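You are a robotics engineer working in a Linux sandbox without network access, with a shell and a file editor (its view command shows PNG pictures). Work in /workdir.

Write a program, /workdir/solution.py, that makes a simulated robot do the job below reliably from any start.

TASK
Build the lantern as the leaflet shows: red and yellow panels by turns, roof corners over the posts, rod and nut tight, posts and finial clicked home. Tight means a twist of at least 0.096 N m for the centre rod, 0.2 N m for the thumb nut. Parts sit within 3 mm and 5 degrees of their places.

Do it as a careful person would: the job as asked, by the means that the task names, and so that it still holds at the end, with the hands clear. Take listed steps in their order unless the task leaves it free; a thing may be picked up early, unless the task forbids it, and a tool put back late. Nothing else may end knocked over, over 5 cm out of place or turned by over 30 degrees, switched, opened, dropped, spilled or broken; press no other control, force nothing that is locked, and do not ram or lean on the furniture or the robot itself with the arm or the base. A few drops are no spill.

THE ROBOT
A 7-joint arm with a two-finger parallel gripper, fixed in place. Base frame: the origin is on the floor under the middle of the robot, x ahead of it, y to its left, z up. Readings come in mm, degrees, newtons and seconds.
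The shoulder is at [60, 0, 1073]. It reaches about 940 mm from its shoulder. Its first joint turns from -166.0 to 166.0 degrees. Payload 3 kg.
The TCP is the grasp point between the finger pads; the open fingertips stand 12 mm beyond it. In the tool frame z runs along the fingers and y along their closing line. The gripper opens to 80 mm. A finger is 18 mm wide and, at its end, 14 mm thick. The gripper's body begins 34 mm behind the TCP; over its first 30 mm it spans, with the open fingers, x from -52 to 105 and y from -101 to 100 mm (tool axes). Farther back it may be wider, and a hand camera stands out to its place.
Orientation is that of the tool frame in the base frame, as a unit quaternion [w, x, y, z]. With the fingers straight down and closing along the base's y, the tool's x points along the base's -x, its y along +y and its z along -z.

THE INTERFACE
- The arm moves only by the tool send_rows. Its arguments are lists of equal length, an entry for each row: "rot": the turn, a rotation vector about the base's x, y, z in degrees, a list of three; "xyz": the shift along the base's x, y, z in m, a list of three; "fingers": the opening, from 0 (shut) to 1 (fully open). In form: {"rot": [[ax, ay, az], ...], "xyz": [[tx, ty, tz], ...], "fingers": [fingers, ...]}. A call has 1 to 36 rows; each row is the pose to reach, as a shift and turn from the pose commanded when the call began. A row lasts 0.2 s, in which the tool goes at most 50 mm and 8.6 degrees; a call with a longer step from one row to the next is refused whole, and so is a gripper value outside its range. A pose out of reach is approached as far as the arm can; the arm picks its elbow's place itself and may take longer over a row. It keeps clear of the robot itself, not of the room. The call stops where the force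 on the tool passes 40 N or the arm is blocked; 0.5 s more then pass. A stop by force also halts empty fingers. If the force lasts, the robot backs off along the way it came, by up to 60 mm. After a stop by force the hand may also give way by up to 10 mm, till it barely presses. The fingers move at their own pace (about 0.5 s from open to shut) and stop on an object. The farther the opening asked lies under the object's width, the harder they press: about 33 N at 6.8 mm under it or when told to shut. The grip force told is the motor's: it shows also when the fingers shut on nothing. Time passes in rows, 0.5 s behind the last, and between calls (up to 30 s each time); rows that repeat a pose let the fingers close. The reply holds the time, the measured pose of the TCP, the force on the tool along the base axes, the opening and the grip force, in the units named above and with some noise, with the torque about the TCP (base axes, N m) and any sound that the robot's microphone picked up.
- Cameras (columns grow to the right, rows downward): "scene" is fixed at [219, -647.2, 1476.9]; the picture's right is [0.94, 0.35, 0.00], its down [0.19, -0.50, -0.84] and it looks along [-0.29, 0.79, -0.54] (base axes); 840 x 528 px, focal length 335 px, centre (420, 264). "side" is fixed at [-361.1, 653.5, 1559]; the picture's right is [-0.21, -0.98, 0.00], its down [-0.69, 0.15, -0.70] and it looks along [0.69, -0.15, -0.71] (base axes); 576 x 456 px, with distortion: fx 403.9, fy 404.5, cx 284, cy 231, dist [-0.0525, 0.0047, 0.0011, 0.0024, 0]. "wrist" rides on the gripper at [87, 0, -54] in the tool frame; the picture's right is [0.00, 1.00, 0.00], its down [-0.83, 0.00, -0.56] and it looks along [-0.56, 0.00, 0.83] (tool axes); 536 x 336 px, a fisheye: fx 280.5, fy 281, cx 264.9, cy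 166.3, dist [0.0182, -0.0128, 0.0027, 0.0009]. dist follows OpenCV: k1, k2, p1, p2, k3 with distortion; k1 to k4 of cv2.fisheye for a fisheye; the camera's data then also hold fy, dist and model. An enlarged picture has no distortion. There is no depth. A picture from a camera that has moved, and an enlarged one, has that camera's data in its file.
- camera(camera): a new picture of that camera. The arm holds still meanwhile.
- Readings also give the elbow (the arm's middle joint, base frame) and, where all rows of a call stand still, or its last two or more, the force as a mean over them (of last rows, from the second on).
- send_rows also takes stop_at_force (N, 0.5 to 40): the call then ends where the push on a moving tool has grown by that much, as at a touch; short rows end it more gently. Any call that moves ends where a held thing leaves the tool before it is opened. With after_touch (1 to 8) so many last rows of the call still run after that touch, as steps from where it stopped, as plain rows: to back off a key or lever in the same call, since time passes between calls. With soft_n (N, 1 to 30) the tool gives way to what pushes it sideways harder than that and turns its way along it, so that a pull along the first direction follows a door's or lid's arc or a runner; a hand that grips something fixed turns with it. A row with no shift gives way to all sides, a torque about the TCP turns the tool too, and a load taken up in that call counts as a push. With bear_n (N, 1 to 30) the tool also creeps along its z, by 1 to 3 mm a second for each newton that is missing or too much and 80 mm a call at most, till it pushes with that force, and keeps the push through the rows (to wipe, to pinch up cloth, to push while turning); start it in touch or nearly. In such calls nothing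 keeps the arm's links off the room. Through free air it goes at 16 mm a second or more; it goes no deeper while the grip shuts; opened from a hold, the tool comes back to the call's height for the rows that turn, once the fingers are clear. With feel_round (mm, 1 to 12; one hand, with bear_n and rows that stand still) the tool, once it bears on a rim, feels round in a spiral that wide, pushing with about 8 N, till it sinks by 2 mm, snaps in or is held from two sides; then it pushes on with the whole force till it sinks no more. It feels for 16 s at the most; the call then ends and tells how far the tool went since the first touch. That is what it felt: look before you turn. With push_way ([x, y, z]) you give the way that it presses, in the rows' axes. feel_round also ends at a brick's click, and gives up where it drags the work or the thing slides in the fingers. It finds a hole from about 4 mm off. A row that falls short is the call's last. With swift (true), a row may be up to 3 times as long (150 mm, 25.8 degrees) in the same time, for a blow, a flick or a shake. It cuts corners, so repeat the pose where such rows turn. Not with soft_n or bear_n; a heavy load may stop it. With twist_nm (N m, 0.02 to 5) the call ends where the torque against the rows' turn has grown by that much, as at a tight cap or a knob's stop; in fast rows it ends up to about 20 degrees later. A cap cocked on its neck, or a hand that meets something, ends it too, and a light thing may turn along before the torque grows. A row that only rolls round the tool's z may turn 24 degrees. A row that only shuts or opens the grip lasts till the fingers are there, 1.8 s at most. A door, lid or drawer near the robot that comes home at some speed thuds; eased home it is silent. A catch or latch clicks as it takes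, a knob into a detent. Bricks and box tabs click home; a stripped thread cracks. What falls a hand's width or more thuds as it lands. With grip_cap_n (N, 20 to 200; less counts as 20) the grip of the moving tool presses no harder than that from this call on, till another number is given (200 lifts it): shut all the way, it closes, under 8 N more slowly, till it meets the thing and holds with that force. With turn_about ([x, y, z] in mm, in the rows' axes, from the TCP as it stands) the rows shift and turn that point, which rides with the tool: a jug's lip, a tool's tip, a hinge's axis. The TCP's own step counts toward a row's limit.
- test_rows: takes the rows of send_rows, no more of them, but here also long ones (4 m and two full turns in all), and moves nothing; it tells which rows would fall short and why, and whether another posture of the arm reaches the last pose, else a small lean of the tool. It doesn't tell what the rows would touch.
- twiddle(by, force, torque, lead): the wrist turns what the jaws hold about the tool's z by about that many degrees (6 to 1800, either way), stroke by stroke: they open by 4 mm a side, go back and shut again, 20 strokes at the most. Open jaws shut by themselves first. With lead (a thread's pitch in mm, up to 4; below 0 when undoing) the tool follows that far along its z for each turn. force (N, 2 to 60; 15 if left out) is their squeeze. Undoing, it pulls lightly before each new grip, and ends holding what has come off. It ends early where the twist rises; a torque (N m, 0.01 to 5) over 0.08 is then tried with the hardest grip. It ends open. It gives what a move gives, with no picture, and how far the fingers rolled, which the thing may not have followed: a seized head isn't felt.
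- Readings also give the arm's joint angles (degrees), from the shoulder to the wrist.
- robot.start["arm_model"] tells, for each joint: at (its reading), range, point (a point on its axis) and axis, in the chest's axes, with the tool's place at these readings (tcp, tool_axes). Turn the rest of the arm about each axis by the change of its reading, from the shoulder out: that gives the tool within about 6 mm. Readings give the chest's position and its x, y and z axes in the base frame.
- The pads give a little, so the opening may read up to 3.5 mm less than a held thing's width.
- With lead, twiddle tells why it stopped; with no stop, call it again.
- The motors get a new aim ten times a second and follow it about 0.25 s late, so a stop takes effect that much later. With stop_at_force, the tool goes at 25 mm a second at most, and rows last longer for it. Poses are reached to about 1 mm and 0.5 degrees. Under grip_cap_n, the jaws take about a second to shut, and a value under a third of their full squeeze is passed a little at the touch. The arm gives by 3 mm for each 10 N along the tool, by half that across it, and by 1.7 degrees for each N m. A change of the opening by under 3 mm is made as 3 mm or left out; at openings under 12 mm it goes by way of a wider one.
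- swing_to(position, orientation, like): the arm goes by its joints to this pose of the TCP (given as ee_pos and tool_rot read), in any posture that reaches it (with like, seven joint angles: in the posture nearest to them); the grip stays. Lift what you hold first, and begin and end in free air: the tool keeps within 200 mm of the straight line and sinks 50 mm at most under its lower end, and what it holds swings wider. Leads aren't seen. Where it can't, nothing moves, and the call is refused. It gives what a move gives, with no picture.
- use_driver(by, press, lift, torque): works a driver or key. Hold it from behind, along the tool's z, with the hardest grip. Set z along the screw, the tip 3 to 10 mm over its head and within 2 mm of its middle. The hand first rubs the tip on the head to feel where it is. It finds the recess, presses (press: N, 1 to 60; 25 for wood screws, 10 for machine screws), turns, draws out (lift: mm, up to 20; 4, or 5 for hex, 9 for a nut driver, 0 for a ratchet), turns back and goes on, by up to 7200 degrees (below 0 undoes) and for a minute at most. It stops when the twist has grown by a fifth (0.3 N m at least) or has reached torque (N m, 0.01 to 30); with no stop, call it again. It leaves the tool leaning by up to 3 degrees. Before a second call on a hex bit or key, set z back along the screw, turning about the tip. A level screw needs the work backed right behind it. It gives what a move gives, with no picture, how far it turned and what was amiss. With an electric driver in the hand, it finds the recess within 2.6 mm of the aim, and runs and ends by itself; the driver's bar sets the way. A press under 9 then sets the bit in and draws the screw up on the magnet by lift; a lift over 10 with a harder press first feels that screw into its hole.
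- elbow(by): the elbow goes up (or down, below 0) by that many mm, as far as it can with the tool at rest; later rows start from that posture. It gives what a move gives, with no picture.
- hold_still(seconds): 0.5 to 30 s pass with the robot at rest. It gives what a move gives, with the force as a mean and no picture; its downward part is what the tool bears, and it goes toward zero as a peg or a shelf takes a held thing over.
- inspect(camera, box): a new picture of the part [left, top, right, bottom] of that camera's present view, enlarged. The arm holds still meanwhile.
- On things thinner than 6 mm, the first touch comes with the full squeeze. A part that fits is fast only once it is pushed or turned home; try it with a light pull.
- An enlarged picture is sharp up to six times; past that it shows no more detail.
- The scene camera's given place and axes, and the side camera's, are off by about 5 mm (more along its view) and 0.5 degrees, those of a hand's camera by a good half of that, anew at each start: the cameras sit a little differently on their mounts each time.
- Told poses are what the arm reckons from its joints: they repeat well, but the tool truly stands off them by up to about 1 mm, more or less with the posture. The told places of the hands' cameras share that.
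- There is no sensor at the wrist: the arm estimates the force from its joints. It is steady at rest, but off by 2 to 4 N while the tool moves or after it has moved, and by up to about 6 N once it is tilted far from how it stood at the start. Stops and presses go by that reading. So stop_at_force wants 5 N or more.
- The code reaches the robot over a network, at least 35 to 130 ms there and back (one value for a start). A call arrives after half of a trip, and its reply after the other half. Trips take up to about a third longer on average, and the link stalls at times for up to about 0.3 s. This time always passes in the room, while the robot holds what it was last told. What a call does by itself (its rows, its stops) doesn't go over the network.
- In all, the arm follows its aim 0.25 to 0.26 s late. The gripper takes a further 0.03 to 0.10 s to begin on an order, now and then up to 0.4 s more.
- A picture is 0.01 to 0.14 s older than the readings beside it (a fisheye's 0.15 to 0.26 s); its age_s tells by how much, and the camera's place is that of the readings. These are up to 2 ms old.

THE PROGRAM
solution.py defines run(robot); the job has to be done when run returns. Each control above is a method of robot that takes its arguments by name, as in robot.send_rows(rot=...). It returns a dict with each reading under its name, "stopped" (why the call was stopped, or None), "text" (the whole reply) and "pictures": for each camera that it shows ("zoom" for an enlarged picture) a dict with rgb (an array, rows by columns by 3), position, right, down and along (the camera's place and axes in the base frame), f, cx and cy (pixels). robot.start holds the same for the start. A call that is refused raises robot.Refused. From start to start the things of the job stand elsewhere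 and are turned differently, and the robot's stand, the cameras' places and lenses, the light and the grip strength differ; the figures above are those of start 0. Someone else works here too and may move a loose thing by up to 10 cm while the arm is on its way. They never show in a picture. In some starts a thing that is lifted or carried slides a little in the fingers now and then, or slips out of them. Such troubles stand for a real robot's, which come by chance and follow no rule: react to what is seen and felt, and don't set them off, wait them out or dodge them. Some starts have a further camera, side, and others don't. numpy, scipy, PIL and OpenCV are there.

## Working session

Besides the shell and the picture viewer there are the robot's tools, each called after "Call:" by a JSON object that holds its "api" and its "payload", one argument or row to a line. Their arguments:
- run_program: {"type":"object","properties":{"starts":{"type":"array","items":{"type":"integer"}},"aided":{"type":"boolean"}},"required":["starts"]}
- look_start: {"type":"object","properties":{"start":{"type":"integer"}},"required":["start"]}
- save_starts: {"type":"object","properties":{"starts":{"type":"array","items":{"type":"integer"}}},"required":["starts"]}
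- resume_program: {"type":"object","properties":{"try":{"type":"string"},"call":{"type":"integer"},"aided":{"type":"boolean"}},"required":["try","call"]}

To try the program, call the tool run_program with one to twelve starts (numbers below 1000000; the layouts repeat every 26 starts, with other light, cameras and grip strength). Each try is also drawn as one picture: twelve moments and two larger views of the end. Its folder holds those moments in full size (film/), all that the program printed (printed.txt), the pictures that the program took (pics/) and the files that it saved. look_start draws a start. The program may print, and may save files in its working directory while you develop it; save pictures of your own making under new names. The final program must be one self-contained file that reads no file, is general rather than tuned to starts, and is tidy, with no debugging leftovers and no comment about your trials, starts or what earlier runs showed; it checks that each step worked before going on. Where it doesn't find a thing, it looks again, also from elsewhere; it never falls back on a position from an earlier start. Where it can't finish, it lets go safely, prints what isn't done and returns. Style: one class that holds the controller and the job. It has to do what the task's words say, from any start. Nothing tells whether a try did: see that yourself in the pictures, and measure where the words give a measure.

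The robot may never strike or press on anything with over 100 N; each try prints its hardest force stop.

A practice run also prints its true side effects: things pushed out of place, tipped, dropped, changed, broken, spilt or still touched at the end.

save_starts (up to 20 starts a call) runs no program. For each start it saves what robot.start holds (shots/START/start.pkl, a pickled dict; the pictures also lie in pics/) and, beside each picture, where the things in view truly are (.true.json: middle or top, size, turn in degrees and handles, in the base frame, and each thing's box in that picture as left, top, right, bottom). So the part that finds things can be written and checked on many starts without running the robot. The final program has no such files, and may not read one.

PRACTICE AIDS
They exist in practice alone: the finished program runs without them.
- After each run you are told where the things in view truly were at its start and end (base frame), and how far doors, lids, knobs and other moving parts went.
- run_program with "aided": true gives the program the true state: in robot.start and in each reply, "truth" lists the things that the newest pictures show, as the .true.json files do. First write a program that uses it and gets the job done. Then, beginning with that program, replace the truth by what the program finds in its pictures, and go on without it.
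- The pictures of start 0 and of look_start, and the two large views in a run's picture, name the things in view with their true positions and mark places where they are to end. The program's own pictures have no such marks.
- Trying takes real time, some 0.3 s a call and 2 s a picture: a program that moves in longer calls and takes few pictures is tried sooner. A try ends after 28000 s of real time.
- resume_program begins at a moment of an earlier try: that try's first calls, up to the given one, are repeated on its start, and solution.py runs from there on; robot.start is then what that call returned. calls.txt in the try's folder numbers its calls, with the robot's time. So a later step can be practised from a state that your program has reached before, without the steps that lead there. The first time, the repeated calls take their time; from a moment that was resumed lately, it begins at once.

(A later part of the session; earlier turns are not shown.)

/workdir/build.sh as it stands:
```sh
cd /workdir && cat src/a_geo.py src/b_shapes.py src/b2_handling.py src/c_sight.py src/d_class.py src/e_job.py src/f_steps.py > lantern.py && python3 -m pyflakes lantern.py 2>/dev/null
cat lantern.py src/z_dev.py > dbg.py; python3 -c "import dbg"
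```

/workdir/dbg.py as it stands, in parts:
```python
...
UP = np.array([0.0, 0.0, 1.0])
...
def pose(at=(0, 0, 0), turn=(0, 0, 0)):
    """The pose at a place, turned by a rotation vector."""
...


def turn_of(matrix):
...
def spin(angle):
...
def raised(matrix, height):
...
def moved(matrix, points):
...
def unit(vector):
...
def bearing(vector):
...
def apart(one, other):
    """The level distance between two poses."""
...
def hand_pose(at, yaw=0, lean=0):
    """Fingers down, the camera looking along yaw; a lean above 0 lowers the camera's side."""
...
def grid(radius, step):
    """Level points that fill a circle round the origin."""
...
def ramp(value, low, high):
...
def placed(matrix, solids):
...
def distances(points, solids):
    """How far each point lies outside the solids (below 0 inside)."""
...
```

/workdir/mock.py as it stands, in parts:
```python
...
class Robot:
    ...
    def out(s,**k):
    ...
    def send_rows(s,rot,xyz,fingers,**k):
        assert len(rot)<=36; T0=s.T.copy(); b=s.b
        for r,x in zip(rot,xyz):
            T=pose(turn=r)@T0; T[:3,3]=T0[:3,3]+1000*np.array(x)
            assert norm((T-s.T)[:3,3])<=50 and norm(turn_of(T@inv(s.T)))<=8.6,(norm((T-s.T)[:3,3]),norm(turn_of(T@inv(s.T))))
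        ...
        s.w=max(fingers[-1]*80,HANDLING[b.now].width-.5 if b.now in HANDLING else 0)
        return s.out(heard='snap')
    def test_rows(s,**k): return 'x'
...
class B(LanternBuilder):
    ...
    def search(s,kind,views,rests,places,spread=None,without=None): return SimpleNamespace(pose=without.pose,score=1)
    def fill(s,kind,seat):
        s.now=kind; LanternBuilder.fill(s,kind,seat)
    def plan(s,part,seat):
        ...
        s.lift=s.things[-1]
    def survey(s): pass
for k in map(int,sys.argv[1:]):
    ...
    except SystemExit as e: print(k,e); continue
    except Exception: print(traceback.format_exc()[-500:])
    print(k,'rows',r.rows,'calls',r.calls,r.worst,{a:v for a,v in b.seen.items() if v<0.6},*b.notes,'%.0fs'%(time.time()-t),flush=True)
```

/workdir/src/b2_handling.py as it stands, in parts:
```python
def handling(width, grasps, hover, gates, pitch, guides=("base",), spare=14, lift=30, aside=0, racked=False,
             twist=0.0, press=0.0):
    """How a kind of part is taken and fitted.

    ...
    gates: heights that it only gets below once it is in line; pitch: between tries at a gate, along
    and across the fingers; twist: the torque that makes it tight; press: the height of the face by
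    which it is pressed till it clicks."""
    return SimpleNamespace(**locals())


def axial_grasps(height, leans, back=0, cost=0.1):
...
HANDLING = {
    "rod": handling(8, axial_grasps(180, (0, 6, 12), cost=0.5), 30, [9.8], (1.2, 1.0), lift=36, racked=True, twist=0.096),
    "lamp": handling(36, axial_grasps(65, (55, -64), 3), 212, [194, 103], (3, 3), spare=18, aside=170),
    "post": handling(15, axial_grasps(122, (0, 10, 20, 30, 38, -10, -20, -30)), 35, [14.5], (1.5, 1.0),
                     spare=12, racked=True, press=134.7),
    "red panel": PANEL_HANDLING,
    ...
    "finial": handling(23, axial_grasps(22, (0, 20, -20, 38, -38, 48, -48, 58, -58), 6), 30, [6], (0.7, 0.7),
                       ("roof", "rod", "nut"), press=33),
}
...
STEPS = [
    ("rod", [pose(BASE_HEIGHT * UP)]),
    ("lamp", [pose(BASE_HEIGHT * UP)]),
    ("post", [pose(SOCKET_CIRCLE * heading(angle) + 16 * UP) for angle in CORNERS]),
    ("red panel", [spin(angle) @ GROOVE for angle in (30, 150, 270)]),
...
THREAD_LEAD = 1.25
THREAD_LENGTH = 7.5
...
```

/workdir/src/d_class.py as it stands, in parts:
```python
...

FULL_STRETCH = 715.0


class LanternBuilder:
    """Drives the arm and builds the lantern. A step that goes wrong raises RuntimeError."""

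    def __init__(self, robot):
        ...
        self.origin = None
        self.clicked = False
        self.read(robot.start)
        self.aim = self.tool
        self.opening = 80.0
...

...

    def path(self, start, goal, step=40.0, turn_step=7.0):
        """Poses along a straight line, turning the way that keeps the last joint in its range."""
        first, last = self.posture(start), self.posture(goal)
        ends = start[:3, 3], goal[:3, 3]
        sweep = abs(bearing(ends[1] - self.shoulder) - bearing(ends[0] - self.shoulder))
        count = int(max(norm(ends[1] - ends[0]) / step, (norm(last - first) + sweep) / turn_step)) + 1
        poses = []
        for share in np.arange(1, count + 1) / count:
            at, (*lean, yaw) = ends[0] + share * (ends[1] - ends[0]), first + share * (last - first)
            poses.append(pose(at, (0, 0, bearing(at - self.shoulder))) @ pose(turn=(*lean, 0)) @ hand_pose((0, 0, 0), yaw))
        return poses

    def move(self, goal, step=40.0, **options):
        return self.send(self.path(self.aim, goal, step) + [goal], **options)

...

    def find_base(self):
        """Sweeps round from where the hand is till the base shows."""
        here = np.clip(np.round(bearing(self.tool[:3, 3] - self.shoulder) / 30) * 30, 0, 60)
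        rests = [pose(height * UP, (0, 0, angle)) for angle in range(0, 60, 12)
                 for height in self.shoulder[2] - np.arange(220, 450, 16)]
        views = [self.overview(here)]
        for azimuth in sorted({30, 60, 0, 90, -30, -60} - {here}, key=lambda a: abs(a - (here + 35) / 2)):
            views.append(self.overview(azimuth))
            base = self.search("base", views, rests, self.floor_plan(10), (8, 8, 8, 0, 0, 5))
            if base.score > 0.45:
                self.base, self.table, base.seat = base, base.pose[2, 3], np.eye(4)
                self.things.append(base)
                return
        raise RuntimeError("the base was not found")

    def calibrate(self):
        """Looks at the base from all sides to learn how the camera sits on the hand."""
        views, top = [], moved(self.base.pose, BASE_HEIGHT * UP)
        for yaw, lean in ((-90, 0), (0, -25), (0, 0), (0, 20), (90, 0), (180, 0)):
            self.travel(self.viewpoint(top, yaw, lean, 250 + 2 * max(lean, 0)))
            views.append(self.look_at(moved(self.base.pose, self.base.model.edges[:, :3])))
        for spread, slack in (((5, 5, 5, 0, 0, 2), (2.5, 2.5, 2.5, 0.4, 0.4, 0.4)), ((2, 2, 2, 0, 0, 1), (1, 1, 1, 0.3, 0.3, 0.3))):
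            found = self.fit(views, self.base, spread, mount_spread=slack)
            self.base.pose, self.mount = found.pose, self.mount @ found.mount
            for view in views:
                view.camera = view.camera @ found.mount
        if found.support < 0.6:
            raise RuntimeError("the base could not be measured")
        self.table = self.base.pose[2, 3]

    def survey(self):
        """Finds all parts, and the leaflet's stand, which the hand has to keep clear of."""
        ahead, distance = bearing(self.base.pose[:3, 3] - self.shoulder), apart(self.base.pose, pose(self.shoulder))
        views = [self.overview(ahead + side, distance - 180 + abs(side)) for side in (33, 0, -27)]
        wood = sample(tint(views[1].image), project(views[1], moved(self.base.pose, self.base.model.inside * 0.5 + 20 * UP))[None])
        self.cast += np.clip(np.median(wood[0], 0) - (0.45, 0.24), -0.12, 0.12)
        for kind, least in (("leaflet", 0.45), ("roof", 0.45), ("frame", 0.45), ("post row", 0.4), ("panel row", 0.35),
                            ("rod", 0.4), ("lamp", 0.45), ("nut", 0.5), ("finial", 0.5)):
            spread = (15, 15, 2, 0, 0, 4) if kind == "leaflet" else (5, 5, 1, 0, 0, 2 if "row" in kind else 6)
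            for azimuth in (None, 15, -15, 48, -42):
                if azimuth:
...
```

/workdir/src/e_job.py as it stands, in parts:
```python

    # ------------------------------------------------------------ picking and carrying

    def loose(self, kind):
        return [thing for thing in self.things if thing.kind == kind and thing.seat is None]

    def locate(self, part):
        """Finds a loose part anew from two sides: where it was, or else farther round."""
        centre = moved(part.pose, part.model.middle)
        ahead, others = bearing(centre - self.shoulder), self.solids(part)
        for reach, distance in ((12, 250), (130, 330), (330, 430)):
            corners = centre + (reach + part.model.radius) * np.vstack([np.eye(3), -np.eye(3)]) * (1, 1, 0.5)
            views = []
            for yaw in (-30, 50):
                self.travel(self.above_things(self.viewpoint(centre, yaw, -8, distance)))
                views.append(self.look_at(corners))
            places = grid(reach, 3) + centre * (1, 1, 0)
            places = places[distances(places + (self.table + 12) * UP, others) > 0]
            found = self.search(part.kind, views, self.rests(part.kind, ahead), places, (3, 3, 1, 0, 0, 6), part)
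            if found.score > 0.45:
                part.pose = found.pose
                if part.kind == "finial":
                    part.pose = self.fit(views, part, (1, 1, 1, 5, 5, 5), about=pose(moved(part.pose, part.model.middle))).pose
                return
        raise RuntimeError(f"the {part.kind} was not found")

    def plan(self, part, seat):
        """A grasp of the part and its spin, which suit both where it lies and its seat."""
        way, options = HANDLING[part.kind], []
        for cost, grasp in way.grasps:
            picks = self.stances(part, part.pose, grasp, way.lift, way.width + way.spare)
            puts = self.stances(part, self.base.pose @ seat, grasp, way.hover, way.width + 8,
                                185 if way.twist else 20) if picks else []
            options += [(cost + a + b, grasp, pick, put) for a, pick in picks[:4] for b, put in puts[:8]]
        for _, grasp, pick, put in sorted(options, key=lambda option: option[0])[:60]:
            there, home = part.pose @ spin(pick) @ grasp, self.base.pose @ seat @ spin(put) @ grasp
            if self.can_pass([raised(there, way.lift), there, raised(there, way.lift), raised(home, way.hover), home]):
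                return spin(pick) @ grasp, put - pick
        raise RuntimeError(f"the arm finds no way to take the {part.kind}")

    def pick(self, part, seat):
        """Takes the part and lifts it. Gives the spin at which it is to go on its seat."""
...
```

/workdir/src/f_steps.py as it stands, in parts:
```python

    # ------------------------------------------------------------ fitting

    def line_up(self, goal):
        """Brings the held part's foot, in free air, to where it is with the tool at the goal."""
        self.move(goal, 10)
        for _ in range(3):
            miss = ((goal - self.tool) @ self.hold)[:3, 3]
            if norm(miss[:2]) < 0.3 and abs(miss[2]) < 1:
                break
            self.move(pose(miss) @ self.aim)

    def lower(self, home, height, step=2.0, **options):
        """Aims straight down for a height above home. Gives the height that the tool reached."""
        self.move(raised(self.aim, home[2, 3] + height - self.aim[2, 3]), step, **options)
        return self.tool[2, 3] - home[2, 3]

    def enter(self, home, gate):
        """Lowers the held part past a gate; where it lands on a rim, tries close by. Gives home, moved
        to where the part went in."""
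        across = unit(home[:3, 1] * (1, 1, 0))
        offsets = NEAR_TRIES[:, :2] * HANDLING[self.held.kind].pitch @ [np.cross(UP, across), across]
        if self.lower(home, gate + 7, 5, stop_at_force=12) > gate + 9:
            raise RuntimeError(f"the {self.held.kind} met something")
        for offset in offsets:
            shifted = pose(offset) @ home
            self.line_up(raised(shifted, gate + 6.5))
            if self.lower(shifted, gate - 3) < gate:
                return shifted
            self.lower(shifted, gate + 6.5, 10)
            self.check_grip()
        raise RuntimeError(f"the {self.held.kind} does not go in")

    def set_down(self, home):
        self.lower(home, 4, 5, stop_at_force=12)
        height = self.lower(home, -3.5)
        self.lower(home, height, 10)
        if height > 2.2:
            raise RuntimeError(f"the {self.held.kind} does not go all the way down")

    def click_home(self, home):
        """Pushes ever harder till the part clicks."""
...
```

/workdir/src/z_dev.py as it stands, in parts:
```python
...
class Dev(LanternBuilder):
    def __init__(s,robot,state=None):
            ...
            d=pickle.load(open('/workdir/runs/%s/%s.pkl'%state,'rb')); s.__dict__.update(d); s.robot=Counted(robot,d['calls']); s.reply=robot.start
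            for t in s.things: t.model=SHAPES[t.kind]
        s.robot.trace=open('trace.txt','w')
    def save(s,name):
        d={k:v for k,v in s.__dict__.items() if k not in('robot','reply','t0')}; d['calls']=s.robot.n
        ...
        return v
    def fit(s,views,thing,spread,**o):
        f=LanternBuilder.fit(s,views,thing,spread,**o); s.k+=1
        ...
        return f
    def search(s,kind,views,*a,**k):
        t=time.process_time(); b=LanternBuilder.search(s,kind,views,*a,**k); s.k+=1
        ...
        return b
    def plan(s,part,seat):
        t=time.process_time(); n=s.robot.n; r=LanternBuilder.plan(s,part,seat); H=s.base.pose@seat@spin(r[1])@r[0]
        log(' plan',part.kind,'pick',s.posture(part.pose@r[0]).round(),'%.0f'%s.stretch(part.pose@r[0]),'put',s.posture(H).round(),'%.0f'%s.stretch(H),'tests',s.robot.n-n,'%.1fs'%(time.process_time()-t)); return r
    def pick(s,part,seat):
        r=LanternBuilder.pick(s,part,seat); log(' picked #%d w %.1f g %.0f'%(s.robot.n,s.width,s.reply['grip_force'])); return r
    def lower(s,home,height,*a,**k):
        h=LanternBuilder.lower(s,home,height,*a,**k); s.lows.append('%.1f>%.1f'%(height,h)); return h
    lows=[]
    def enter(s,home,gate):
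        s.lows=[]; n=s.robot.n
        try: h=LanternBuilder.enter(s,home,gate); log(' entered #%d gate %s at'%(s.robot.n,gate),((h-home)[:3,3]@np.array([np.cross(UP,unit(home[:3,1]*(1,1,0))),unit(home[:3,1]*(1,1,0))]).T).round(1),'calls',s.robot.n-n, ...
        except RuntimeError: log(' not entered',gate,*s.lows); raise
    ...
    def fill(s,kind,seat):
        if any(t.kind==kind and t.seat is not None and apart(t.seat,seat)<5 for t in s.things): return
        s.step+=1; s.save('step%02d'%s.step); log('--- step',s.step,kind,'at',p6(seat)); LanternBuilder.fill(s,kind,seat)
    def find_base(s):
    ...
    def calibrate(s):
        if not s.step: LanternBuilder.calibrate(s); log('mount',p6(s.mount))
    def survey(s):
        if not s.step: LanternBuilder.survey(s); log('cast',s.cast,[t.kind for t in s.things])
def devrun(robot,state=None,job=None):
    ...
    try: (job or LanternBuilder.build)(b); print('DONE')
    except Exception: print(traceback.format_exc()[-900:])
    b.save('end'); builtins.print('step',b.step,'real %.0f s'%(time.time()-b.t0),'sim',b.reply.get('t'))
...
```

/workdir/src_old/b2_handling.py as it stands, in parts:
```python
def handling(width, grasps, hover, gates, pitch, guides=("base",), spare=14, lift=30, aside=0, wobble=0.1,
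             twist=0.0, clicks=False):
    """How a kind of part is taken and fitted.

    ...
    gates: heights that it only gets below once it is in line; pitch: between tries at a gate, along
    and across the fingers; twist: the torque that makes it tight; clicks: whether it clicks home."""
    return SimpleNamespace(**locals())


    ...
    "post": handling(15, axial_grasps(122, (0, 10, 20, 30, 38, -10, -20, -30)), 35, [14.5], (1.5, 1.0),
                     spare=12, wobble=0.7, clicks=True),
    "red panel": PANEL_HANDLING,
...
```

```bash
cd /workdir && python3 - <<'E'
s=open('src/b2_handling.py').read()
s=s.replace("twist=0.0, press=0.0):","twist=0.0, clicks=False):").replace('''twist: the torque that makes it tight; press: the height of the face by
    which it is pressed till it clicks."""''','''twist: the torque that makes it tight; clicks: whether it clicks home."""''').replace("press=134.7","clicks=True").replace("press=33","clicks=True")
open('src/b2_handling.py','w').write(s)

s=open('src/d_class.py').read()
a=s.index('    def find_base(self):'); 
s=s[:a]+'''    def find_base(self):
        """Sweeps round from where the hand is till the base shows, and measures it."""
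        self.things = []
        here = np.clip(np.round(bearing(self.tool[:3, 3] - self.shoulder) / 30) * 30, 0, 60)
        rests = [pose(height * UP, (0, 0, angle)) for angle in range(0, 60, 12)
                 for height in self.shoulder[2] - np.arange(220, 450, 16)]
        views = [self.overview(here)]
        for azimuth in sorted({30, 60, 0, 90, -30, -60} - {here}, key=lambda a: abs(a - (here + 35) / 2)):
            views.append(self.overview(azimuth))
            base = self.search("base", views, rests, self.floor_plan(10), (8, 8, 8, 0, 0, 5))
            if base.score > 0.45:
                self.base, self.table, base.seat = base, base.pose[2, 3], np.eye(4)
                self.things.append(base)
                return self.calibrate()
        raise RuntimeError("the base was not found")

    def calibrate(self):
        """Looks at the base from all sides to learn how the camera sits on the hand."""
        views, top, mount = [], moved(self.base.pose, BASE_HEIGHT * UP), self.mount
        for yaw, lean in ((-90, 0), (0, -25), (0, 0), (0, 20), (90, 0), (180, 0)):
            self.travel(self.viewpoint(top, yaw, lean, 250 + 2 * max(lean, 0)))
            views.append(self.look_at(moved(self.base.pose, self.base.model.edges[:, :3])))
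        for spread, slack in (((5, 5, 5, 0, 0, 2), (2.5, 2.5, 2.5, 0.4, 0.4, 0.4)), ((2, 2, 2, 0, 0, 1), (1, 1, 1, 0.3, 0.3, 0.3))):
            found = self.fit(views, self.base, spread, mount_spread=slack)
            self.base.pose, mount = found.pose, mount @ found.mount
            for view in views:
                view.camera = view.camera @ found.mount
        if found.support < 0.6:
            raise RuntimeError("the base could not be measured")
        self.table, self.mount = self.base.pose[2, 3], mount

    def ahead(self):
        return bearing(self.base.pose[:3, 3] - self.shoulder)

    def table_view(self, side, lean=5.0):
        """A wide view of the table, from so many degrees beside the base."""
        distance = apart(self.base.pose, pose(self.shoulder))
        return self.overview(self.ahead() + side, distance - (180 - abs(side) if lean > 0 else 100), lean)

    def survey(self, kinds):
        """Finds the things of these kinds, with further views where one doesn't show."""
        views = [self.table_view(side) for side in (33, 0, -27)]
        if len(self.things) == 1:
            wood = project(views[1], moved(self.base.pose, self.base.model.inside * 0.5 + 20 * UP))
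            self.cast[:] = np.clip(np.median(sample(tint(views[1].image), wood[None])[0], 0) - (0.45, 0.24), -0.12, 0.12)
        further = [15, -15, 48, -42]
        for kind in kinds:
            spread = (15, 15, 2, 0, 0, 4) if kind == "leaflet" else (5, 5, 1, 0, 0, 2 if "row" in kind else 6)
            thing = self.search(kind, views, self.rests(kind), self.table_places(views), spread)
            while thing.score < LEAST_SCORE[kind] and further:
                views.append(self.table_view(further.pop(0), -5))
                thing = self.search(kind, views, self.rests(kind), self.table_places(views), spread)
            if thing.score >= LEAST_SCORE[kind]:
                self.racks += placed(thing.pose, thing.model.rack)
                self.things += self.unracked(thing, views) if "row" in kind else [thing]

    def rests(self, kind):
        """The ways in which a kind of thing is laid out."""
        tray = (self.table + TRAY_HEIGHT) * UP
        if kind == "leaflet":
            return [pose((self.table + 2) * UP, (0, 0, self.ahead() + a)) @ pose(turn=(0, -60, 0)) for a in range(-40, 41, 8)]
        if kind == "finial":
            return [pose(tray)] + [pose(tray + height * UP, (0, 0, a)) @ pose(turn=(0, tilt, 0))
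                                   for a in range(0, 360, 30) for tilt, height in ((83, 9), (60, 0))]
        spins = SHAPES[kind].spins
        angles = self.ahead() + np.arange(-30, 31, 3) if "row" in kind else [0] if spins is ROUND else range(0, spins[1], 6)
        return [pose(tray + (6.5 if kind == "frame" else 0) * UP, (0, 0, angle)) for angle in angles]

    def unracked(self, row, views):
        """The six parts of a row."""
        parts = []
        for place in ROW:
            kind, where = "post", row.pose @ pose(place)
            if row.kind == "panel row":
                top = moved(where, [(x, 0, z) for x in range(-20, 21, 8) for z in (120, 125, 130)])
                kind = max(("red", "yellow"), key=lambda colour: colour_share(likeness(views, colour), top)) + " panel"
            parts.append(SimpleNamespace(kind=kind, model=SHAPES[kind], pose=where, seat=None))
        return parts
'''
s=s.replace('''FULL_STRETCH = 715.0
''','''FULL_STRETCH = 715.0
# What is looked for on the table, with the match that counts as a find. The hand keeps clear of the leaflet's stand.
LEAST_SCORE = {"leaflet": 0.45, "roof": 0.45, "frame": 0.45, "post row": 0.4, "panel row": 0.35,
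               "rod": 0.4, "lamp": 0.45, "nut": 0.5, "finial": 0.5}
''')
open('src/d_class.py','w').write(s)

open('src/e_job.py','w').write('''
    # ------------------------------------------------------------ picking and carrying

    def loose(self, kind):
        return [thing for thing in self.things if thing.kind == kind and thing.seat is None]

    def locate(self, part):
        """Finds a loose part anew from two sides: where it was, or else farther round."""
        centre = moved(part.pose, part.model.middle)
        centre[2] = self.table + TRAY_HEIGHT + min(part.model.middle[2], centre[2] - self.table - TRAY_HEIGHT)
        others = [s for thing in self.things if thing is not part for s in placed(thing.pose, thing.model.solids)]
        lean = 1.5 * HANDLING[part.kind].racked
        for reach, distance in ((12, 250), (130, 330), (330, 430)):
            corners = centre + (reach + part.model.radius) * np.vstack([np.eye(3), -np.eye(3)])
            views = []
            for yaw in (-30, 50):
                self.travel(self.above_things(self.viewpoint(centre, yaw, -8, distance)))
                views.append(self.look_at(corners))
            places = grid(reach, 3) + centre * (1, 1, 0)
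            places = places[distances(places + (self.table + 12) * UP, others) > 0]
            found = self.search(part.kind, views, self.rests(part.kind), places, (3, 3, 1, lean, lean, 6), part)
            if found.score > 0.42:
                part.pose = found.pose
                if part.kind == "finial":
                    part.pose = self.fit(views, part, (1, 1, 1, 5, 5, 5), about=pose(moved(part.pose, part.model.middle))).pose
                return
        raise RuntimeError(f"the {part.kind} was not found")

    def seatings(self, part, seat, grasp, slack=0):
        """The ways to turn the part on its seat that leave the hand room, as (cost, spin)."""
        way = HANDLING[part.kind]
        return self.stances(part, self.base.pose @ seat, grasp, way.hover, way.width + 8, 140 if way.twist else 20, slack)

    def plan(self, part, seat):
        """A grasp of the part that suits both where it lies and its seat."""
        way, options = HANDLING[part.kind], []
        for cost, grasp in way.grasps:
            picks = self.stances(part, part.pose, grasp, way.lift, way.width + way.spare)
            puts = self.seatings(part, seat, grasp) if picks else []
            options += [(cost + a + b, grasp, pick, put) for a, pick in picks[:4] for b, put in puts[:8]]
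        for _, grasp, pick, put in sorted(options, key=lambda option: option[0])[:60]:
            there, home = part.pose @ spin(pick) @ grasp, self.base.pose @ seat @ spin(put) @ grasp
            if self.can_pass([raised(there, way.lift), there, raised(there, way.lift), raised(home, way.hover), home]):
                return spin(pick), grasp
        raise RuntimeError(f"the arm finds no way to take the {part.kind}")

    def pick(self, part, seat):
        """Takes the part and lifts it."""
        way = HANDLING[part.kind]
        turn, grasp = self.plan(part, seat)
        self.opening = way.width + way.spare
        self.travel(self.in_reach(raised(part.pose @ turn @ grasp, 50)))
        view = self.look_at(moved(part.pose, part.model.skin))
        lean = 0.6 if way.racked else 0.1
        found = self.fit([view], part, (2, 2, 0.3, lean, lean, 1.5))
        if found.support < 0.45:
            raise RuntimeError(f"the {part.kind} is not where it was")
        part.pose = self.origin = found.pose @ turn
        there = part.pose @ grasp
        self.move(raised(there, 30))
        if not self.move(there, stop_at_force=12):
            raise RuntimeError(f"the fingers met something at the {part.kind}")
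        self.grip(0)
        self.held, self.hold, self.clicked = part, inv(self.tool) @ part.pose, False
        self.hold[1, 3] -= moved(self.hold, grasp[:3, 3])[1]
        self.check_grip()
        if not self.move(raised(there, way.lift), 15, stop_at_force=20):
            raise RuntimeError(f"the {part.kind} is stuck")
        self.check_grip()

    def check_grip(self):
        width = HANDLING[self.held.kind].width
        if self.width < 1.5:
            self.lose()
        if not max(width - 4, width / 2) < self.width < width + 2.5:
            raise RuntimeError(f"the {self.held.kind} is badly held")

    def measure_hold(self):
        """Measures how the held part sits in the fingers, where it may have slid or turned."""
        self.check_grip()
        part, held = self.held, self.tool @ self.hold
        views = [self.look_at(moved(held, part.model.skin), 12)]
        if part.model.middle[2] > 60:
            views.append(self.look_at(held[None, :3, 3]))
        turns = [(0, angle, 0) for angle in (0, -5, 5, -10, 10, -16, 16)]
        turns += [(0, 0, angle) for angle in (-9, 9, -18, 18) if part.kind == "roof"]
        tries = []
        for turn in turns:
            part.pose = self.tool @ pose(turn=turn) @ self.hold
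            found = self.fit(views, part, (1.5, 0.4, 3, 0.3, 2, 4 if part.kind == "roof" else 0.3), about=self.tool)
            change = inv(self.tool) @ found.pose @ inv(self.hold)
            tries.append((found.support - 0.006 * norm(turn_of(change)) - 0.006 * norm(change[:3, 3]), found))
        _, best = max(tries, key=lambda entry: entry[0])
        if best.support < 0.5:
            raise RuntimeError(f"the {part.kind} has shifted in the fingers")
        part.pose, self.hold = best.pose, inv(self.tool) @ best.pose

    def guides(self, way):
        """The built parts that show a seat, and their model as one."""
        parts = [thing for thing in self.things if thing.kind in way.guides and thing.seat is not None]
        return parts, combined([(part.model, part.seat) for part in parts])

    def measure_lantern(self, way, spread, reach=0, least_shift=0):
        """Follows the base, and what is built on it, where it has slid. False where it doesn't show."""
        parts, model = self.guides(way)
        view = self.look_at(moved(self.base.pose, model.edges[:, :3]), 2 * spread + reach)
        starts = [SimpleNamespace(kind="lantern", model=model, pose=pose(shift) @ self.base.pose) for shift in grid(reach, 30)]
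        found = max((self.fit([view], start, (spread, spread, 0.5, 0, 0, 0.7 * spread), parts) for start in starts),
                    key=lambda found: found.support * ramp(found.seen, 0, 0.2))
        if found.support < 0.5:
            return False
        if norm(moved(found.pose - self.base.pose, 50 * np.eye(3)), axis=1).max() >= least_shift:
            for thing in self.things:
                if thing.seat is not None:
                    thing.pose = found.pose @ thing.seat
        return True

    def watch_lantern(self, way, yaw=0):
        """Looks at the lantern from high up, and finds it again if it has been moved. A big part is held
        aside meanwhile; as that view is a poor one, only a clear shift counts."""
        height = np.median(self.guides(way)[1].edges[:, 2])
        aside = way.aside if self.held else 0
        for _ in range(3):
            lookout = self.viewpoint(moved(self.base.pose, height * UP), yaw, -15, 480 - 1.1 * height)
            side = np.sign((self.tool - lookout)[:3, 3] @ lookout[:3, 1]) or 1
            self.travel(self.in_reach(lookout @ pose((0, side * aside, 0))))
            if self.measure_lantern(way, 3, least_shift=4.5 if aside else 0):
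                return
            if not self.measure_lantern(way, 12, reach=120):
                break
        raise RuntimeError("the lantern was not found")

    def present(self, seat, yaw):
        """Brings the held part over its seat, measuring both. Gives the seat, turned to suit the arm."""
        part, way = self.held, HANDLING[self.held.kind]
        self.watch_lantern(way, yaw)
        self.measure_hold()
        seats = (seat @ spin(angle) for _, angle in self.seatings(part, seat, inv(self.hold), slack=2))
        seat = next((seat for seat in seats if self.can_pass([raised(self.home(seat), way.hover), self.home(seat)])), None)
        if seat is None:
            raise RuntimeError(f"the arm finds no way to fit the {part.kind}")
        self.travel(raised(self.home(seat), way.hover))
        self.check_grip()
        if not way.aside:
            self.measure_lantern(way, 1)
            if part.model.spins is ROUND:
                self.measure_hold()
            self.move(raised(self.home(seat), way.hover), 10, stop_at_force=12)
        return seat

    def home(self, seat):
        """The tool's pose with the held part on the seat."""
        return self.base.pose @ seat @ inv(self.hold)
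''')

open('src/f_steps.py','w').write('''
    # ------------------------------------------------------------ fitting

    def line_up(self, goal):
        """Brings the held part's foot, in free air, to where it is with the tool at the goal."""
        self.move(goal, 10)
        for _ in range(3):
            miss = ((goal - self.tool) @ self.hold)[:3, 3]
            if norm(miss[:2]) < 0.3 and abs(miss[2]) < 1:
                break
            self.move(pose(miss) @ self.aim)

    def lower(self, home, height, step=2.0, **options):
        """Aims straight down for a height above home. Gives the height that the tool reached."""
        self.move(raised(self.aim, home[2, 3] + height - self.aim[2, 3]), step, **options)
        return self.tool[2, 3] - home[2, 3]

    def rise(self, height):
        self.move(self.in_reach(raised(self.aim, height)), 15)

    def enter(self, home, gate, tries):
        """Lowers the held part past a gate; where it lands on a rim, tries close by. Gives home, moved
        to where the part went in."""
        across = unit(home[:3, 1] * (1, 1, 0))
        offsets = NEAR_TRIES[:tries, :2] * HANDLING[self.held.kind].pitch @ [np.cross(UP, across), across]
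        if self.lower(home, gate + 7, 5, stop_at_force=12) > gate + 9:
            raise RuntimeError(f"the {self.held.kind} met something")
        for offset in offsets:
            shifted = pose(offset) @ home
            self.line_up(raised(shifted, gate + 6.5))
            if self.lower(shifted, gate - 2.7) < gate:
                return shifted
            self.lower(shifted, gate + 6.5, 10)
            self.check_grip()
        raise RuntimeError(f"the {self.held.kind} does not go in")

    def set_down(self, home):
        """Lowers the held part till its seat bears it."""
        height = self.lower(home, 4, 5, stop_at_force=12)
        if height < 7:
            height = self.lower(home, -4.5)
            self.lower(home, height, 10)
        if not -3 < height < 2.2:
            raise RuntimeError(f"the {self.held.kind} does not come to rest on its seat")

    def push_home(self, home):
        """Pushes the held part ever harder till it clicks, or as hard as the grip allows."""
        height = self.lower(home, 3, 4, stop_at_force=12)
        for depth in (6, 9, 12, 15):
            height = self.lower(home, -depth, 3)
            if self.clicked or self.reply["stopped"] or height < -2.5:
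                break
        self.lower(home, height, 10)
        if height > 5:
            raise RuntimeError(f"the {self.held.kind} jams")

    def press_home(self, part):
        """Presses on the top of a part with a shut finger till it clicks."""
        grasps = axial_grasps(2 * part.model.middle[2] + 17, (0, 8, -8, 16, -16), cost=0.3)
        options = [(extra + cost, spin(angle) @ grasp @ pose((0, 7, 0)))
                   for extra, grasp in grasps for cost, angle in self.stances(part, part.pose, grasp, 25, 14)]
        if not options:
            raise RuntimeError(f"the arm finds no way to press on the {part.kind}")
        start = part.pose @ min(options, key=lambda option: option[0])[1]
        self.rise(40)
        self.grip(0)
        self.travel(raised(start, 25))
        self.move(start, stop_at_force=12)
        self.move(raised(start, -19), 1, stop_at_force=33)
        self.move(start)
        if not self.clicked:
            raise RuntimeError(f"the {part.kind} does not click")

    def start_thread(self, home):
        """Presses the held part lightly on its thread and gives it most of a turn."""
        if self.lower(home, THREAD_LENGTH + 3, 5, stop_at_force=12) > THREAD_LENGTH + 6:
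            raise RuntimeError(f"the {self.held.kind} does not get down to its thread")
        height = self.lower(home, THREAD_LENGTH - 3.5)
        axis = pose((self.aim @ self.hold)[:3, 3])
        turn = self.posture(self.aim)[2] + 100
        self.send([raised(axis @ spin(-angle) @ inv(axis) @ self.aim, -angle / 360 * THREAD_LEAD)
                   for angle in np.linspace(0, turn, int(turn / 8) + 2)[1:]])
        self.lower(home, height - turn / 360 * THREAD_LEAD, 10)

    def twiddle(self, part, by, torque):
        """Takes the part on its thread anew and turns it. Gives the turn, and whether the twist stopped it."""
        way = HANDLING[part.kind]
        top = moved(part.pose, way.grasps[0][1][:3, 3])
        self.opening = way.width + 10
        self.move(hand_pose(top, bearing(top - self.shoulder) + 100), 10)
        reply = self.read(self.robot.twiddle(by=by, force=30, torque=torque, lead=THREAD_LEAD))
        self.aim, self.opening = self.tool, self.width
        above_seat = part.pose[2, 3] - (self.base.pose @ part.seat)[2, 3]
        part.pose = raised(part.pose, -min(reply["fingers rolled"] / 360 * THREAD_LEAD, above_seat))
        return reply["fingers rolled"], "twist" in (reply["stopped"] or "")

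    def tighten(self, part):
        """Runs the part down its thread, then turns it till it twice stands a twist well over the least."""
        least, turned = HANDLING[part.kind].twist, 0
        while turned < 2 * 360 * THREAD_LENGTH / THREAD_LEAD:
            turn, stopped = self.twiddle(part, 1800, 0.07)
            turned += max(turn, 200)
            if stopped:
                break
        part.pose, stood = self.base.pose @ part.seat, 0
        for margin in (1.5, 1.5, 1.5, 1.3, 1.3, 1.15, 1.15):
            stood = stood + 1 if self.twiddle(part, 150, margin * least)[1] else 0
            if stood == 2:
                return
        raise RuntimeError(f"the {part.kind} does not get tight")

    def misplacement(self, part):
        """How far the part sits from its seat, by a picture from here; None where it doesn't show there."""
        part.pose = self.base.pose @ part.seat
        view = self.look_at(moved(part.pose, part.model.skin))
        lean = 1.2 if "panel" in part.kind else 0.4
        found = self.fit([view], part, (0.7, 0.7, 1.5, lean, lean, 0 if part.model.spins is ROUND else 2))
        error = inv(part.pose) @ found.pose
        return (norm(error[:3, 3]), norm(turn_of(error))) if found.support > 0.42 else None

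    def confirm(self, part):
        """Rises from a fitted part and looks whether it sits in its place, from other sides too if in doubt."""
        self.rise(50)
        for yaw in (None, -40, 60):
            if yaw:
                self.travel(self.above_things(self.viewpoint(moved(part.pose, part.model.middle), yaw, -20, 250)))
            error = self.misplacement(part)
            if error and error[0] < 3 and error[1] < 4:
                return
        raise RuntimeError(f"the {part.kind} does not sit in its place")

    def install(self, part, seat):
        """Takes a part to its seat, fits it and lets go."""
        way = HANDLING[part.kind]
        self.pick(part, seat)
        for attempt, yaw in enumerate((0, 35, -35)):
            try:
                seat = self.present(seat, yaw)
                home = self.home(seat)
                for gate in way.gates:
                    home = self.enter(home, gate, 7 + 9 * attempt)
                (self.start_thread if way.twist else self.push_home if way.clicks else self.set_down)(home)
                break
            except RuntimeError as trouble:
                if not self.held or attempt == 2:
                    raise
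                print(f"Trying again, as {trouble}.")
                self.draw_out(seat)
        self.held, part.seat = None, seat
        part.pose = raised(self.base.pose @ seat, THREAD_LENGTH - 1 if way.twist else 0)
        self.grip(way.width + 10)

    def draw_out(self, seat):
        """Lifts the held part out of the lantern."""
        height = self.home(seat)[2, 3] + HANDLING[self.held.kind].hover - self.aim[2, 3]
        if height > 0 and apart(self.tool @ self.hold, self.base.pose) < 100:
            self.move(raised(self.aim, height), 10)

    # ------------------------------------------------------------ the whole job

    def put_back(self):
        """Sets the held part down where it was taken from."""
        part, way = self.held, HANDLING[self.held.kind]
        there = self.origin @ inv(self.hold)
        if norm((there - self.tool)[:3, 3]) > way.lift + 5:
            self.travel(raised(there, way.lift))
        self.move(raised(there, -5), 4, stop_at_force=8)
        self.held, part.pose, self.opening = None, self.origin, way.width + 10

    def back_off(self, seat=None):
        """Puts down what is still held, opens the fingers and rises."""
        try:
            if self.held:
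                self.draw_out(seat)
                self.put_back()
        except RuntimeError as trouble:
            print(f"Setting it down here, as {trouble}.")
            if self.held:
                self.lower(pose(self.table * UP), 15, 20, stop_at_force=8)
                self.held, self.opening = None, 60
        self.grip(self.opening)
        self.rise(50)

    def fill(self, kind, seat):
        """Gets a part of this kind into the seat."""
        way = HANDLING[kind]
        if not self.loose(kind):
            self.survey([name for name in LEAST_SCORE if name.split()[0] in kind])
        part = min(self.loose(kind), key=lambda thing: apart(thing.pose, pose(self.shoulder)), default=None)
        if part is None:
            raise RuntimeError(f"no {kind} was found")
        for attempt in range(5):
            try:
                if part.seat is None:
                    if way.aside:
                        self.watch_lantern(way)
                    if attempt or not way.racked:
                        self.locate(part)
                    self.install(part, seat)
                if way.twist:
                    self.tighten(part)
                if way.clicks and not self.clicked:
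                    self.press_home(part)
                return self.confirm(part)
            except RuntimeError as trouble:
                print(f"Trying again, as {trouble}.")
                self.back_off(seat)
                if part.seat is not None and not self.misplacement(part):
                    part.seat = None
        raise RuntimeError(f"the {kind} could not be fitted")

    def build(self):
        for attempt in range(3):
            try:
                self.find_base()
                break
            except RuntimeError:
                if attempt == 2:
                    raise
        self.survey(LEAST_SCORE)
        for kind, seats in STEPS:
            for seat in sorted(seats, key=lambda seat: -apart(self.base.pose @ seat, pose(self.shoulder))):
                self.fill(kind, seat)
                self.to_do.remove(kind)
        self.rise(60)
''')
s=open('src/d_class.py').read()
s=s.replace("        self.clicked = False\n","        self.clicked = False\n        self.to_do = [kind for kind, seats in STEPS for _ in seats]\n",1)
open('src/d_class.py','w').write(s)

s=open('src/z_dev.py').read()
s=s.replace("""            for t in s.things: t.model=SHAPES[t.kind]
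""","""            for t in s.things: t.model=SHAPES[t.kind]
            s.clicked=False; s.to_do=[k for k,S in STEPS for _ in S]; s.origin=d.get('origin')
""")
a=s.index("    def fit(s,views"); b=s.index("    def search(s,kind")
s=s[:a]+'''    batch=None
    def fit(s,views,thing,spread,parts=(),**o):
        f=LanternBuilder.fit(s,views,thing,spread,parts,**o); rec=(views,SimpleNamespace(**vars(thing)),thing is s.held,spread,o,f,s.solids(thing,*parts)+(placed(s.tool@s.hold,s.held.model.solids) if s.held and s.held is not thing else []))
        if s.batch is None: s.record(*rec)
        else: s.batch.append(rec)
        return f
    def record(s,views,thing,held,spread,o,f,oth,extra=''):
        s.k+=1; A=o.get('about',pose(thing.pose[:3,3])); d=inv(A)@f.pose@inv(thing.pose)@A
        log(' fit%d #%d %s%s q=%.2f seen %.2f'%(s.k,s.robot.n,thing.kind,' held' if held else '',f.support,f.seen),'d',p6(d),extra,s.true(thing.kind,f.pose,thing.model))
        im=draw(views[0],[(thing.model,f.pose)],oth); cv2.putText(im,'%d %s %.2f'%(s.k,thing.kind,f.support),(4,30),0,0.5,(0,255,255),1); cv2.imwrite('fit%03d.jpg'%s.k,im)
        pickle.dump(dict(views=[SimpleNamespace(**{**v.__dict__,'image':None,'edges':None}) for v in views],kind=thing.kind,model=thing.model if thing.kind=='lantern' else None,pose=thing.pose,spread=spread,o=o,others=oth,result=f.pose),open('fit%03d.pkl'%s.k,'wb'))
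    def measure_hold(s):
        s.batch=[]; old=s.hold
        try: LanternBuilder.measure_hold(s)
        finally:
            B,s.batch=s.batch,None
            if B:
                f=next((b[5] for b in B if s.held and b[5].pose is s.held.pose),max((b[5] for b in B),key=lambda f:f.support))
                s.record(*B[0][:5],f,B[0][6],'foot %s first %.2f'%((s.hold-old)[:3,3].round(1),B[0][5].support))
    def measure_lantern(s,way,spread,reach=0,**k):
        s.batch=[]
        try: return LanternBuilder.measure_lantern(s,way,spread,reach,**k)
        finally:
            B,s.batch=s.batch,None
            if B: s.record(*max(B,key=lambda b:b[5].support*ramp(b[5].seen,0,0.2)),'WIDE' if reach else '')
'''+s[b:]
a=s.index("    def plan(s,part"); b=s.index("    def pick(s,part")
s=s[:a]+'''    def plan(s,part,seat):
        t=time.process_time(); n=s.robot.n; r=LanternBuilder.plan(s,part,seat); P=part.pose@r[0]@r[1]
        log(' plan',part.kind,'pick',s.posture(P).round(),'%.0f'%s.stretch(P),'tests',s.robot.n-n,'%.1fs'%(time.process_time()-t)); return r
    def present(s,*a):
        r=LanternBuilder.present(s,*a); H=s.home(r); log(' put',s.posture(H).round(),'%.0f'%s.stretch(H)); return r
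    def press_home(s,part):
        log('!! PRESS',*s.lows); s.lows=[]; LanternBuilder.press_home(s,part)
'''+s[b:]
s=s.replace("def enter(s,home,gate):","def enter(s,home,gate,tries):").replace("LanternBuilder.enter(s,home,gate)","LanternBuilder.enter(s,home,gate,tries)").replace("(gate-3)","(gate-2.7)")
s=s.replace("""        if not s.step: LanternBuilder.calibrate(s); log('mount',p6(s.mount))
    def survey(s):
        if not s.step: LanternBuilder.survey(s); log('cast',s.cast,[t.kind for t in s.things])""","""        LanternBuilder.calibrate(s); log('mount',p6(s.mount))
    def survey(s,kinds):
        if not s.step or kinds is not LEAST_SCORE: LanternBuilder.survey(s,kinds); log('cast',s.cast,len(s.things))""")
s=s.replace("""        s.step+=1; s.save('step%02d'%s.step); log(""","""        s.save('step%02d'%(s.step+1)); s.step+=1; log(""")
s=s.replace("""            s.clicked=False;""","""            if 'to_do' not in d: s.step-=1
            s.clicked=False;""")
s=s.replace("if not s.step or kinds is not","if len(s.things)==1 or kinds is not")
s=s.replace("traceback.format_exc()[-900:]","traceback.format_exc()[-500:]")
open('src/z_dev.py','w').write(s)
s=open('mock.py').read()
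s=s.replace("def fit(s,views,thing,spread,**o)","def fit(s,views,thing,spread,parts=(),**o)").replace("def survey(s): pass","def survey(s,kinds): pass")
a=s.index("    def plan(s,part"); b=s.index("    def find_base")
s=s[:a]+'''    def lower(s,home,height,*a,**k): return max(LanternBuilder.lower(s,home,height,*a,**k),0)
    def present(s,*a):
        r=LanternBuilder.present(s,*a)
        if s.now in('finial','lamp','rod'): s.notes.append('%s %s'%(s.now,s.posture(s.home(r)).round()))
        return r
'''+s[b:]
s=s.replace("return s.out(heard='snap')","return s.out(heard='snap' if k.get('stop_at_force')==33 else None)")
open('mock.py','w').write(s)
E
bash build.sh; export OMP_NUM_THREADS=1; (python3 mock.py 0 1 2 3 > v/o1 2>&1 &); python3 mock.py 11 20 6 13; sleep 5; cat v/o1
```

```text
11 rows 2765 calls 430 {'stretch': (713, 'post'), '-rad': (-384, 'rod'), 'yaw': (137, 'nut'), '-yaw': (100, 'rod'), '-room': (0, 'post')} {} rod [ -0.  -0. 137.] lamp [ 16. -53.  17.] finial [  6. -19.  17.] 15s
20 rows 2711 calls 426 {'stretch': (714, 'post'), '-rad': (-340, 'rod'), 'yaw': (135, 'nut'), '-yaw': (100, 'rod'), '-room': (0, 'post')} {} rod [ -0.   0. 135.] lamp [ 15. -53.  15.] finial [ 13. -46.  15.] 15s
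6 rows 2816 calls 429 {'stretch': (714, 'red panel'), '-rad': (-523, 'rod'), 'yaw': (184, 'finial'), '-yaw': (100, 'rod'), '-room': (-1, 'post')} {} rod [  4.   5. 140.] lamp [ 18. -52.  20.] finial [ 16. -45.  20.] 15s
13 rows 2699 calls 426 {'stretch': (715, 'post'), '-rad': (-428, 'rod'), 'yaw': (134, 'nut'), '-yaw': (100, 'nut'), '-room': (0, 'post')} {} rod [  0.   0. 134.] lamp [ 14. -53.  14.] finial [-0. -0. 14.] 15s
dir/lantern.py", line 616, in send
    reply = self.read(self.robot.send_rows(**self.rows(chunk), **options))
                      ~~~~~~~~~~~~~~~~~~~~^^^^^^^^^^^^^^^^^^^^^^^^^^^^^^^
  File "/workdir/mock.py", line 16, in send_rows
    assert norm((T-s.T)[:3,3])<=50 and norm(turn_of(T@inv(s.T)))<=8.6,(norm((T-s.T)[:3,3]),norm(turn_of(T@inv(s.T))))
           ^^^^^^^^^^^^^^^^^^^^^^^^^^^^^^^^^^^^^^^^^^^^^^^^^^^^^^^^^^
AssertionError: (np.float64(39.59514711098426), np.float64(8.907608893215674))

0 rows 0 calls 0 {} {} 0s
Trying again, as the arm finds no way to take the red panel.
Trying again, as the arm finds no way to take the red panel.
Trying again, as the arm finds no way to take the red panel.
Trying again, as the arm finds no way to take the red panel.
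Trying again, as the arm finds no way to take the red panel.
nt call last):
  File "/workdir/mock.py", line 64, in <module>
    try: b.build()
         ~~~~~~~^^
  File "/workdir/lantern.py", line 1288, in build
    self.fill(kind, seat)
    ~~~~~~~~~^^^^^^^^^^^^
  File "/workdir/mock.py", line 39, in fill
    s.now=kind; LanternBuilder.fill(s,kind,seat)
                ~~~~~~~~~~~~~~~~~~~^^^^^^^^^^^^^
  File "/workdir/lantern.py", line 1275, in fill
    raise RuntimeError(f"the {kind} could not be fitted")
RuntimeError: the red panel could not be fitted

1 rows 1473 calls 230 {'stretch': (713, 'post'), '-rad': (-466, 'rod'), 'yaw': (146, 'rod'), '-yaw': (100, 'rod'), '-room': (0, 'post')} {} rod [ -0.   0. 146.] lamp [ 24. -49.  26.] 11s
2 rows 2734 calls 427 {'stretch': (715, 'red panel'), '-rad': (-472, 'rod'), 'yaw': (138, 'nut'), '-yaw': (100, 'rod'), '-room': (0, 'post')} {} rod [ -0.   0. 138.] lamp [ 17. -52.  18.] finial [ 15. -46.  18.] 15s
3 rows 2710 calls 426 {'stretch': (714, 'yellow panel'), '-rad': (-448, 'frame'), 'yaw': (136, 'rod'), '-yaw': (100, 'nut'), '-room': (0, 'post')} {} rod [  0.  -0. 136.] lamp [ 15. -53.  16.] finial [-0. -0. 16.] 16s
```

```bash
cd /workdir && python3 - <<'E'
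s=open('src/d_class.py').read()
a=s.index('    def path(self'); b=s.index('    def move(self')
s=s[:a]+'''    def path(self, start, goal, step=40.0, turn_step=7.0):
        """Poses along a straight line, turning the way that keeps the last joint in its range."""
        first, last = self.posture(start), self.posture(goal)
        way = (goal - start)[:3, 3]
        line_points = start[:3, 3] - self.shoulder + np.linspace(0, 1, 11)[:, None] * way
        sweep = 10 * np.abs(np.diff(bearing(line_points.T))).max()
        count = int(max(norm(way) / step, (norm(last - first) + sweep) / turn_step)) + 1
        poses = []
        for share in np.arange(1, count + 1) / count:
            at, (*lean, yaw) = start[:3, 3] + share * way, first + share * (last - first)
            poses.append(pose(at, (0, 0, bearing(at - self.shoulder))) @ pose(turn=(*lean, 0)) @ hand_pose((0, 0, 0), yaw))
        return poses

'''+s[b:]
open('src/d_class.py','w').write(s)
s=open('src/f_steps.py').read()
s=s.replace("2 * part.model.middle[2] + 17,","2 * part.model.middle[2] + 10,").replace("self.stances(part, part.pose, grasp, 25, 14)","self.stances(part, part.pose, grasp, 30, 14)")
s=s.replace("start = part.pose @ min(options, key=lambda option: option[0])[1]","start = raised(part.pose @ min(options, key=lambda option: option[0])[1], 7)")
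open('src/f_steps.py','w').write(s)
s=open('mock.py').read()
s=s.replace("        for r,x in zip(rot,xyz):\n","        for r,x in list(zip(rot,xyz))[:6 if k.get('stop_at_force')==33 else 99]:\n")
s=s.replace("    def fill(s,kind,seat):\n","""    def plan(s,part,seat):
        try: return LanternBuilder.plan(s,part,seat)
        except RuntimeError:
            way=HANDLING[part.kind]; print(part.pose[:3,3],(s.base.pose@seat)[:3,3],[(len(s.stances(part,part.pose,g,way.lift,way.width+way.spare)),len(s.seatings(part,seat,g)),[round(s.stretch(raised(s.base.pose@seat@spin(a)@g,way.hover))) for a in (0,180)],[round(s.clearance(moved(s.base.pose@seat@spin(a)@g,hand_skin(12)),s.solids(part),0),1) for a in (0,180)]) for c,g in way.grasps]); raise SystemExit
    def fill(s,kind,seat):
""")
open('mock.py','w').write(s)
E
bash build.sh; export OMP_NUM_THREADS=1; (python3 mock.py 0 > v/o1 2>&1 &); python3 mock.py 1; sleep 8; cat v/o1
```

```text
[711. 322. 748.] [627.6 468.7 756. ] [(0, 2, [667, 651], [np.float64(2.1), np.float64(2.1)]), (0, 2, [661, 649], [np.float64(3.8), np.float64(3.8)]), (0, 2, [649, 661], [np.float64(3.8), np.float64(3.8)]), (0, 2, [651, 667], [np.float64(2.1), np.float64(2.1)])]
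1 
0 rows 2685 calls 434 {'stretch': (715, 'post'), '-rad': (-366, 'rod'), 'yaw': (138, 'rod'), '-yaw': (100, 'nut'), '-room': (0, 'post')} {'post': 0.5} rod [  4.   5. 138.] lamp [ 17. -52.  18.] finial [ 15. -46.  18.] 15s
```

```bash
cd /workdir && sed -i 's/way=HANDLING\[part.kind\]; print(part.pose/way=HANDLING[part.kind]; print(s.shoulder,[(t.kind,t.pose[:2,3]) for t in s.things if "panel" in t.kind]); [print(s.posture(T),s.stretch(T),s.clearance(moved(T,hand_skin(18)),s.solids(part),0)) for c,g in way.grasps for T in (part.pose@g,part.pose@spin(180)@g)]; print(part.pose/' mock.py && OMP_NUM_THREADS=1 python3 mock.py 1 | cut -c1-400; grep -E "search[0-9]+ .*panel row" runs/037_start1/log.txt | cut -c1-150
```

```text
[  60.1    0.  1073. ] [('red panel', array([711., 322.])), ('red panel', array([746., 286.])), ('red panel', array([781., 251.])), ('yellow panel', array([817., 215.])), ('yellow panel', array([852., 180.])), ('yellow panel', array([887., 145.]))]
[ 10.3 -30.3 198.8] 538.7482668797834 0.6913791729983385
[-10.   30.4  18.2] 767.9897410630577 13.20638314432052
[  7.8 -22.7 198.8] 555.1796934735066 1.1756380958020851
[-7.5 22.8 18.2] 738.2611216009026 13.20638314432049
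[ -7.5  22.8 198.2] 738.2611216009025 13.206383144320514
[  7.8 -22.7  18.8] 555.1796934735065 1.1756380958020851
[-10.   30.4 198.2] 767.9897410630579 13.20638314432052
[ 10.3 -30.3  18.8] 538.7482668797836 0.6913791729983385
[711. 322. 748.] [627.6 468.7 756. ] [(0, 2, [667, 651], [np.float64(2.1), np.float64(2.1)]), (0, 2, [661, 649], [np.float64(3.8), np.float64(3.8)]), (0, 2, [649, 661], [np.float64(3.8), np.float64(3.8)]), (0, 2, [651, 667], [np.float64(2.1), np.float64(2.1)])]
1 
 search8 #23 panel row 0.59 [799.5 230.6 745.7 | 0.0 0.0 44.6]  9.1s
```

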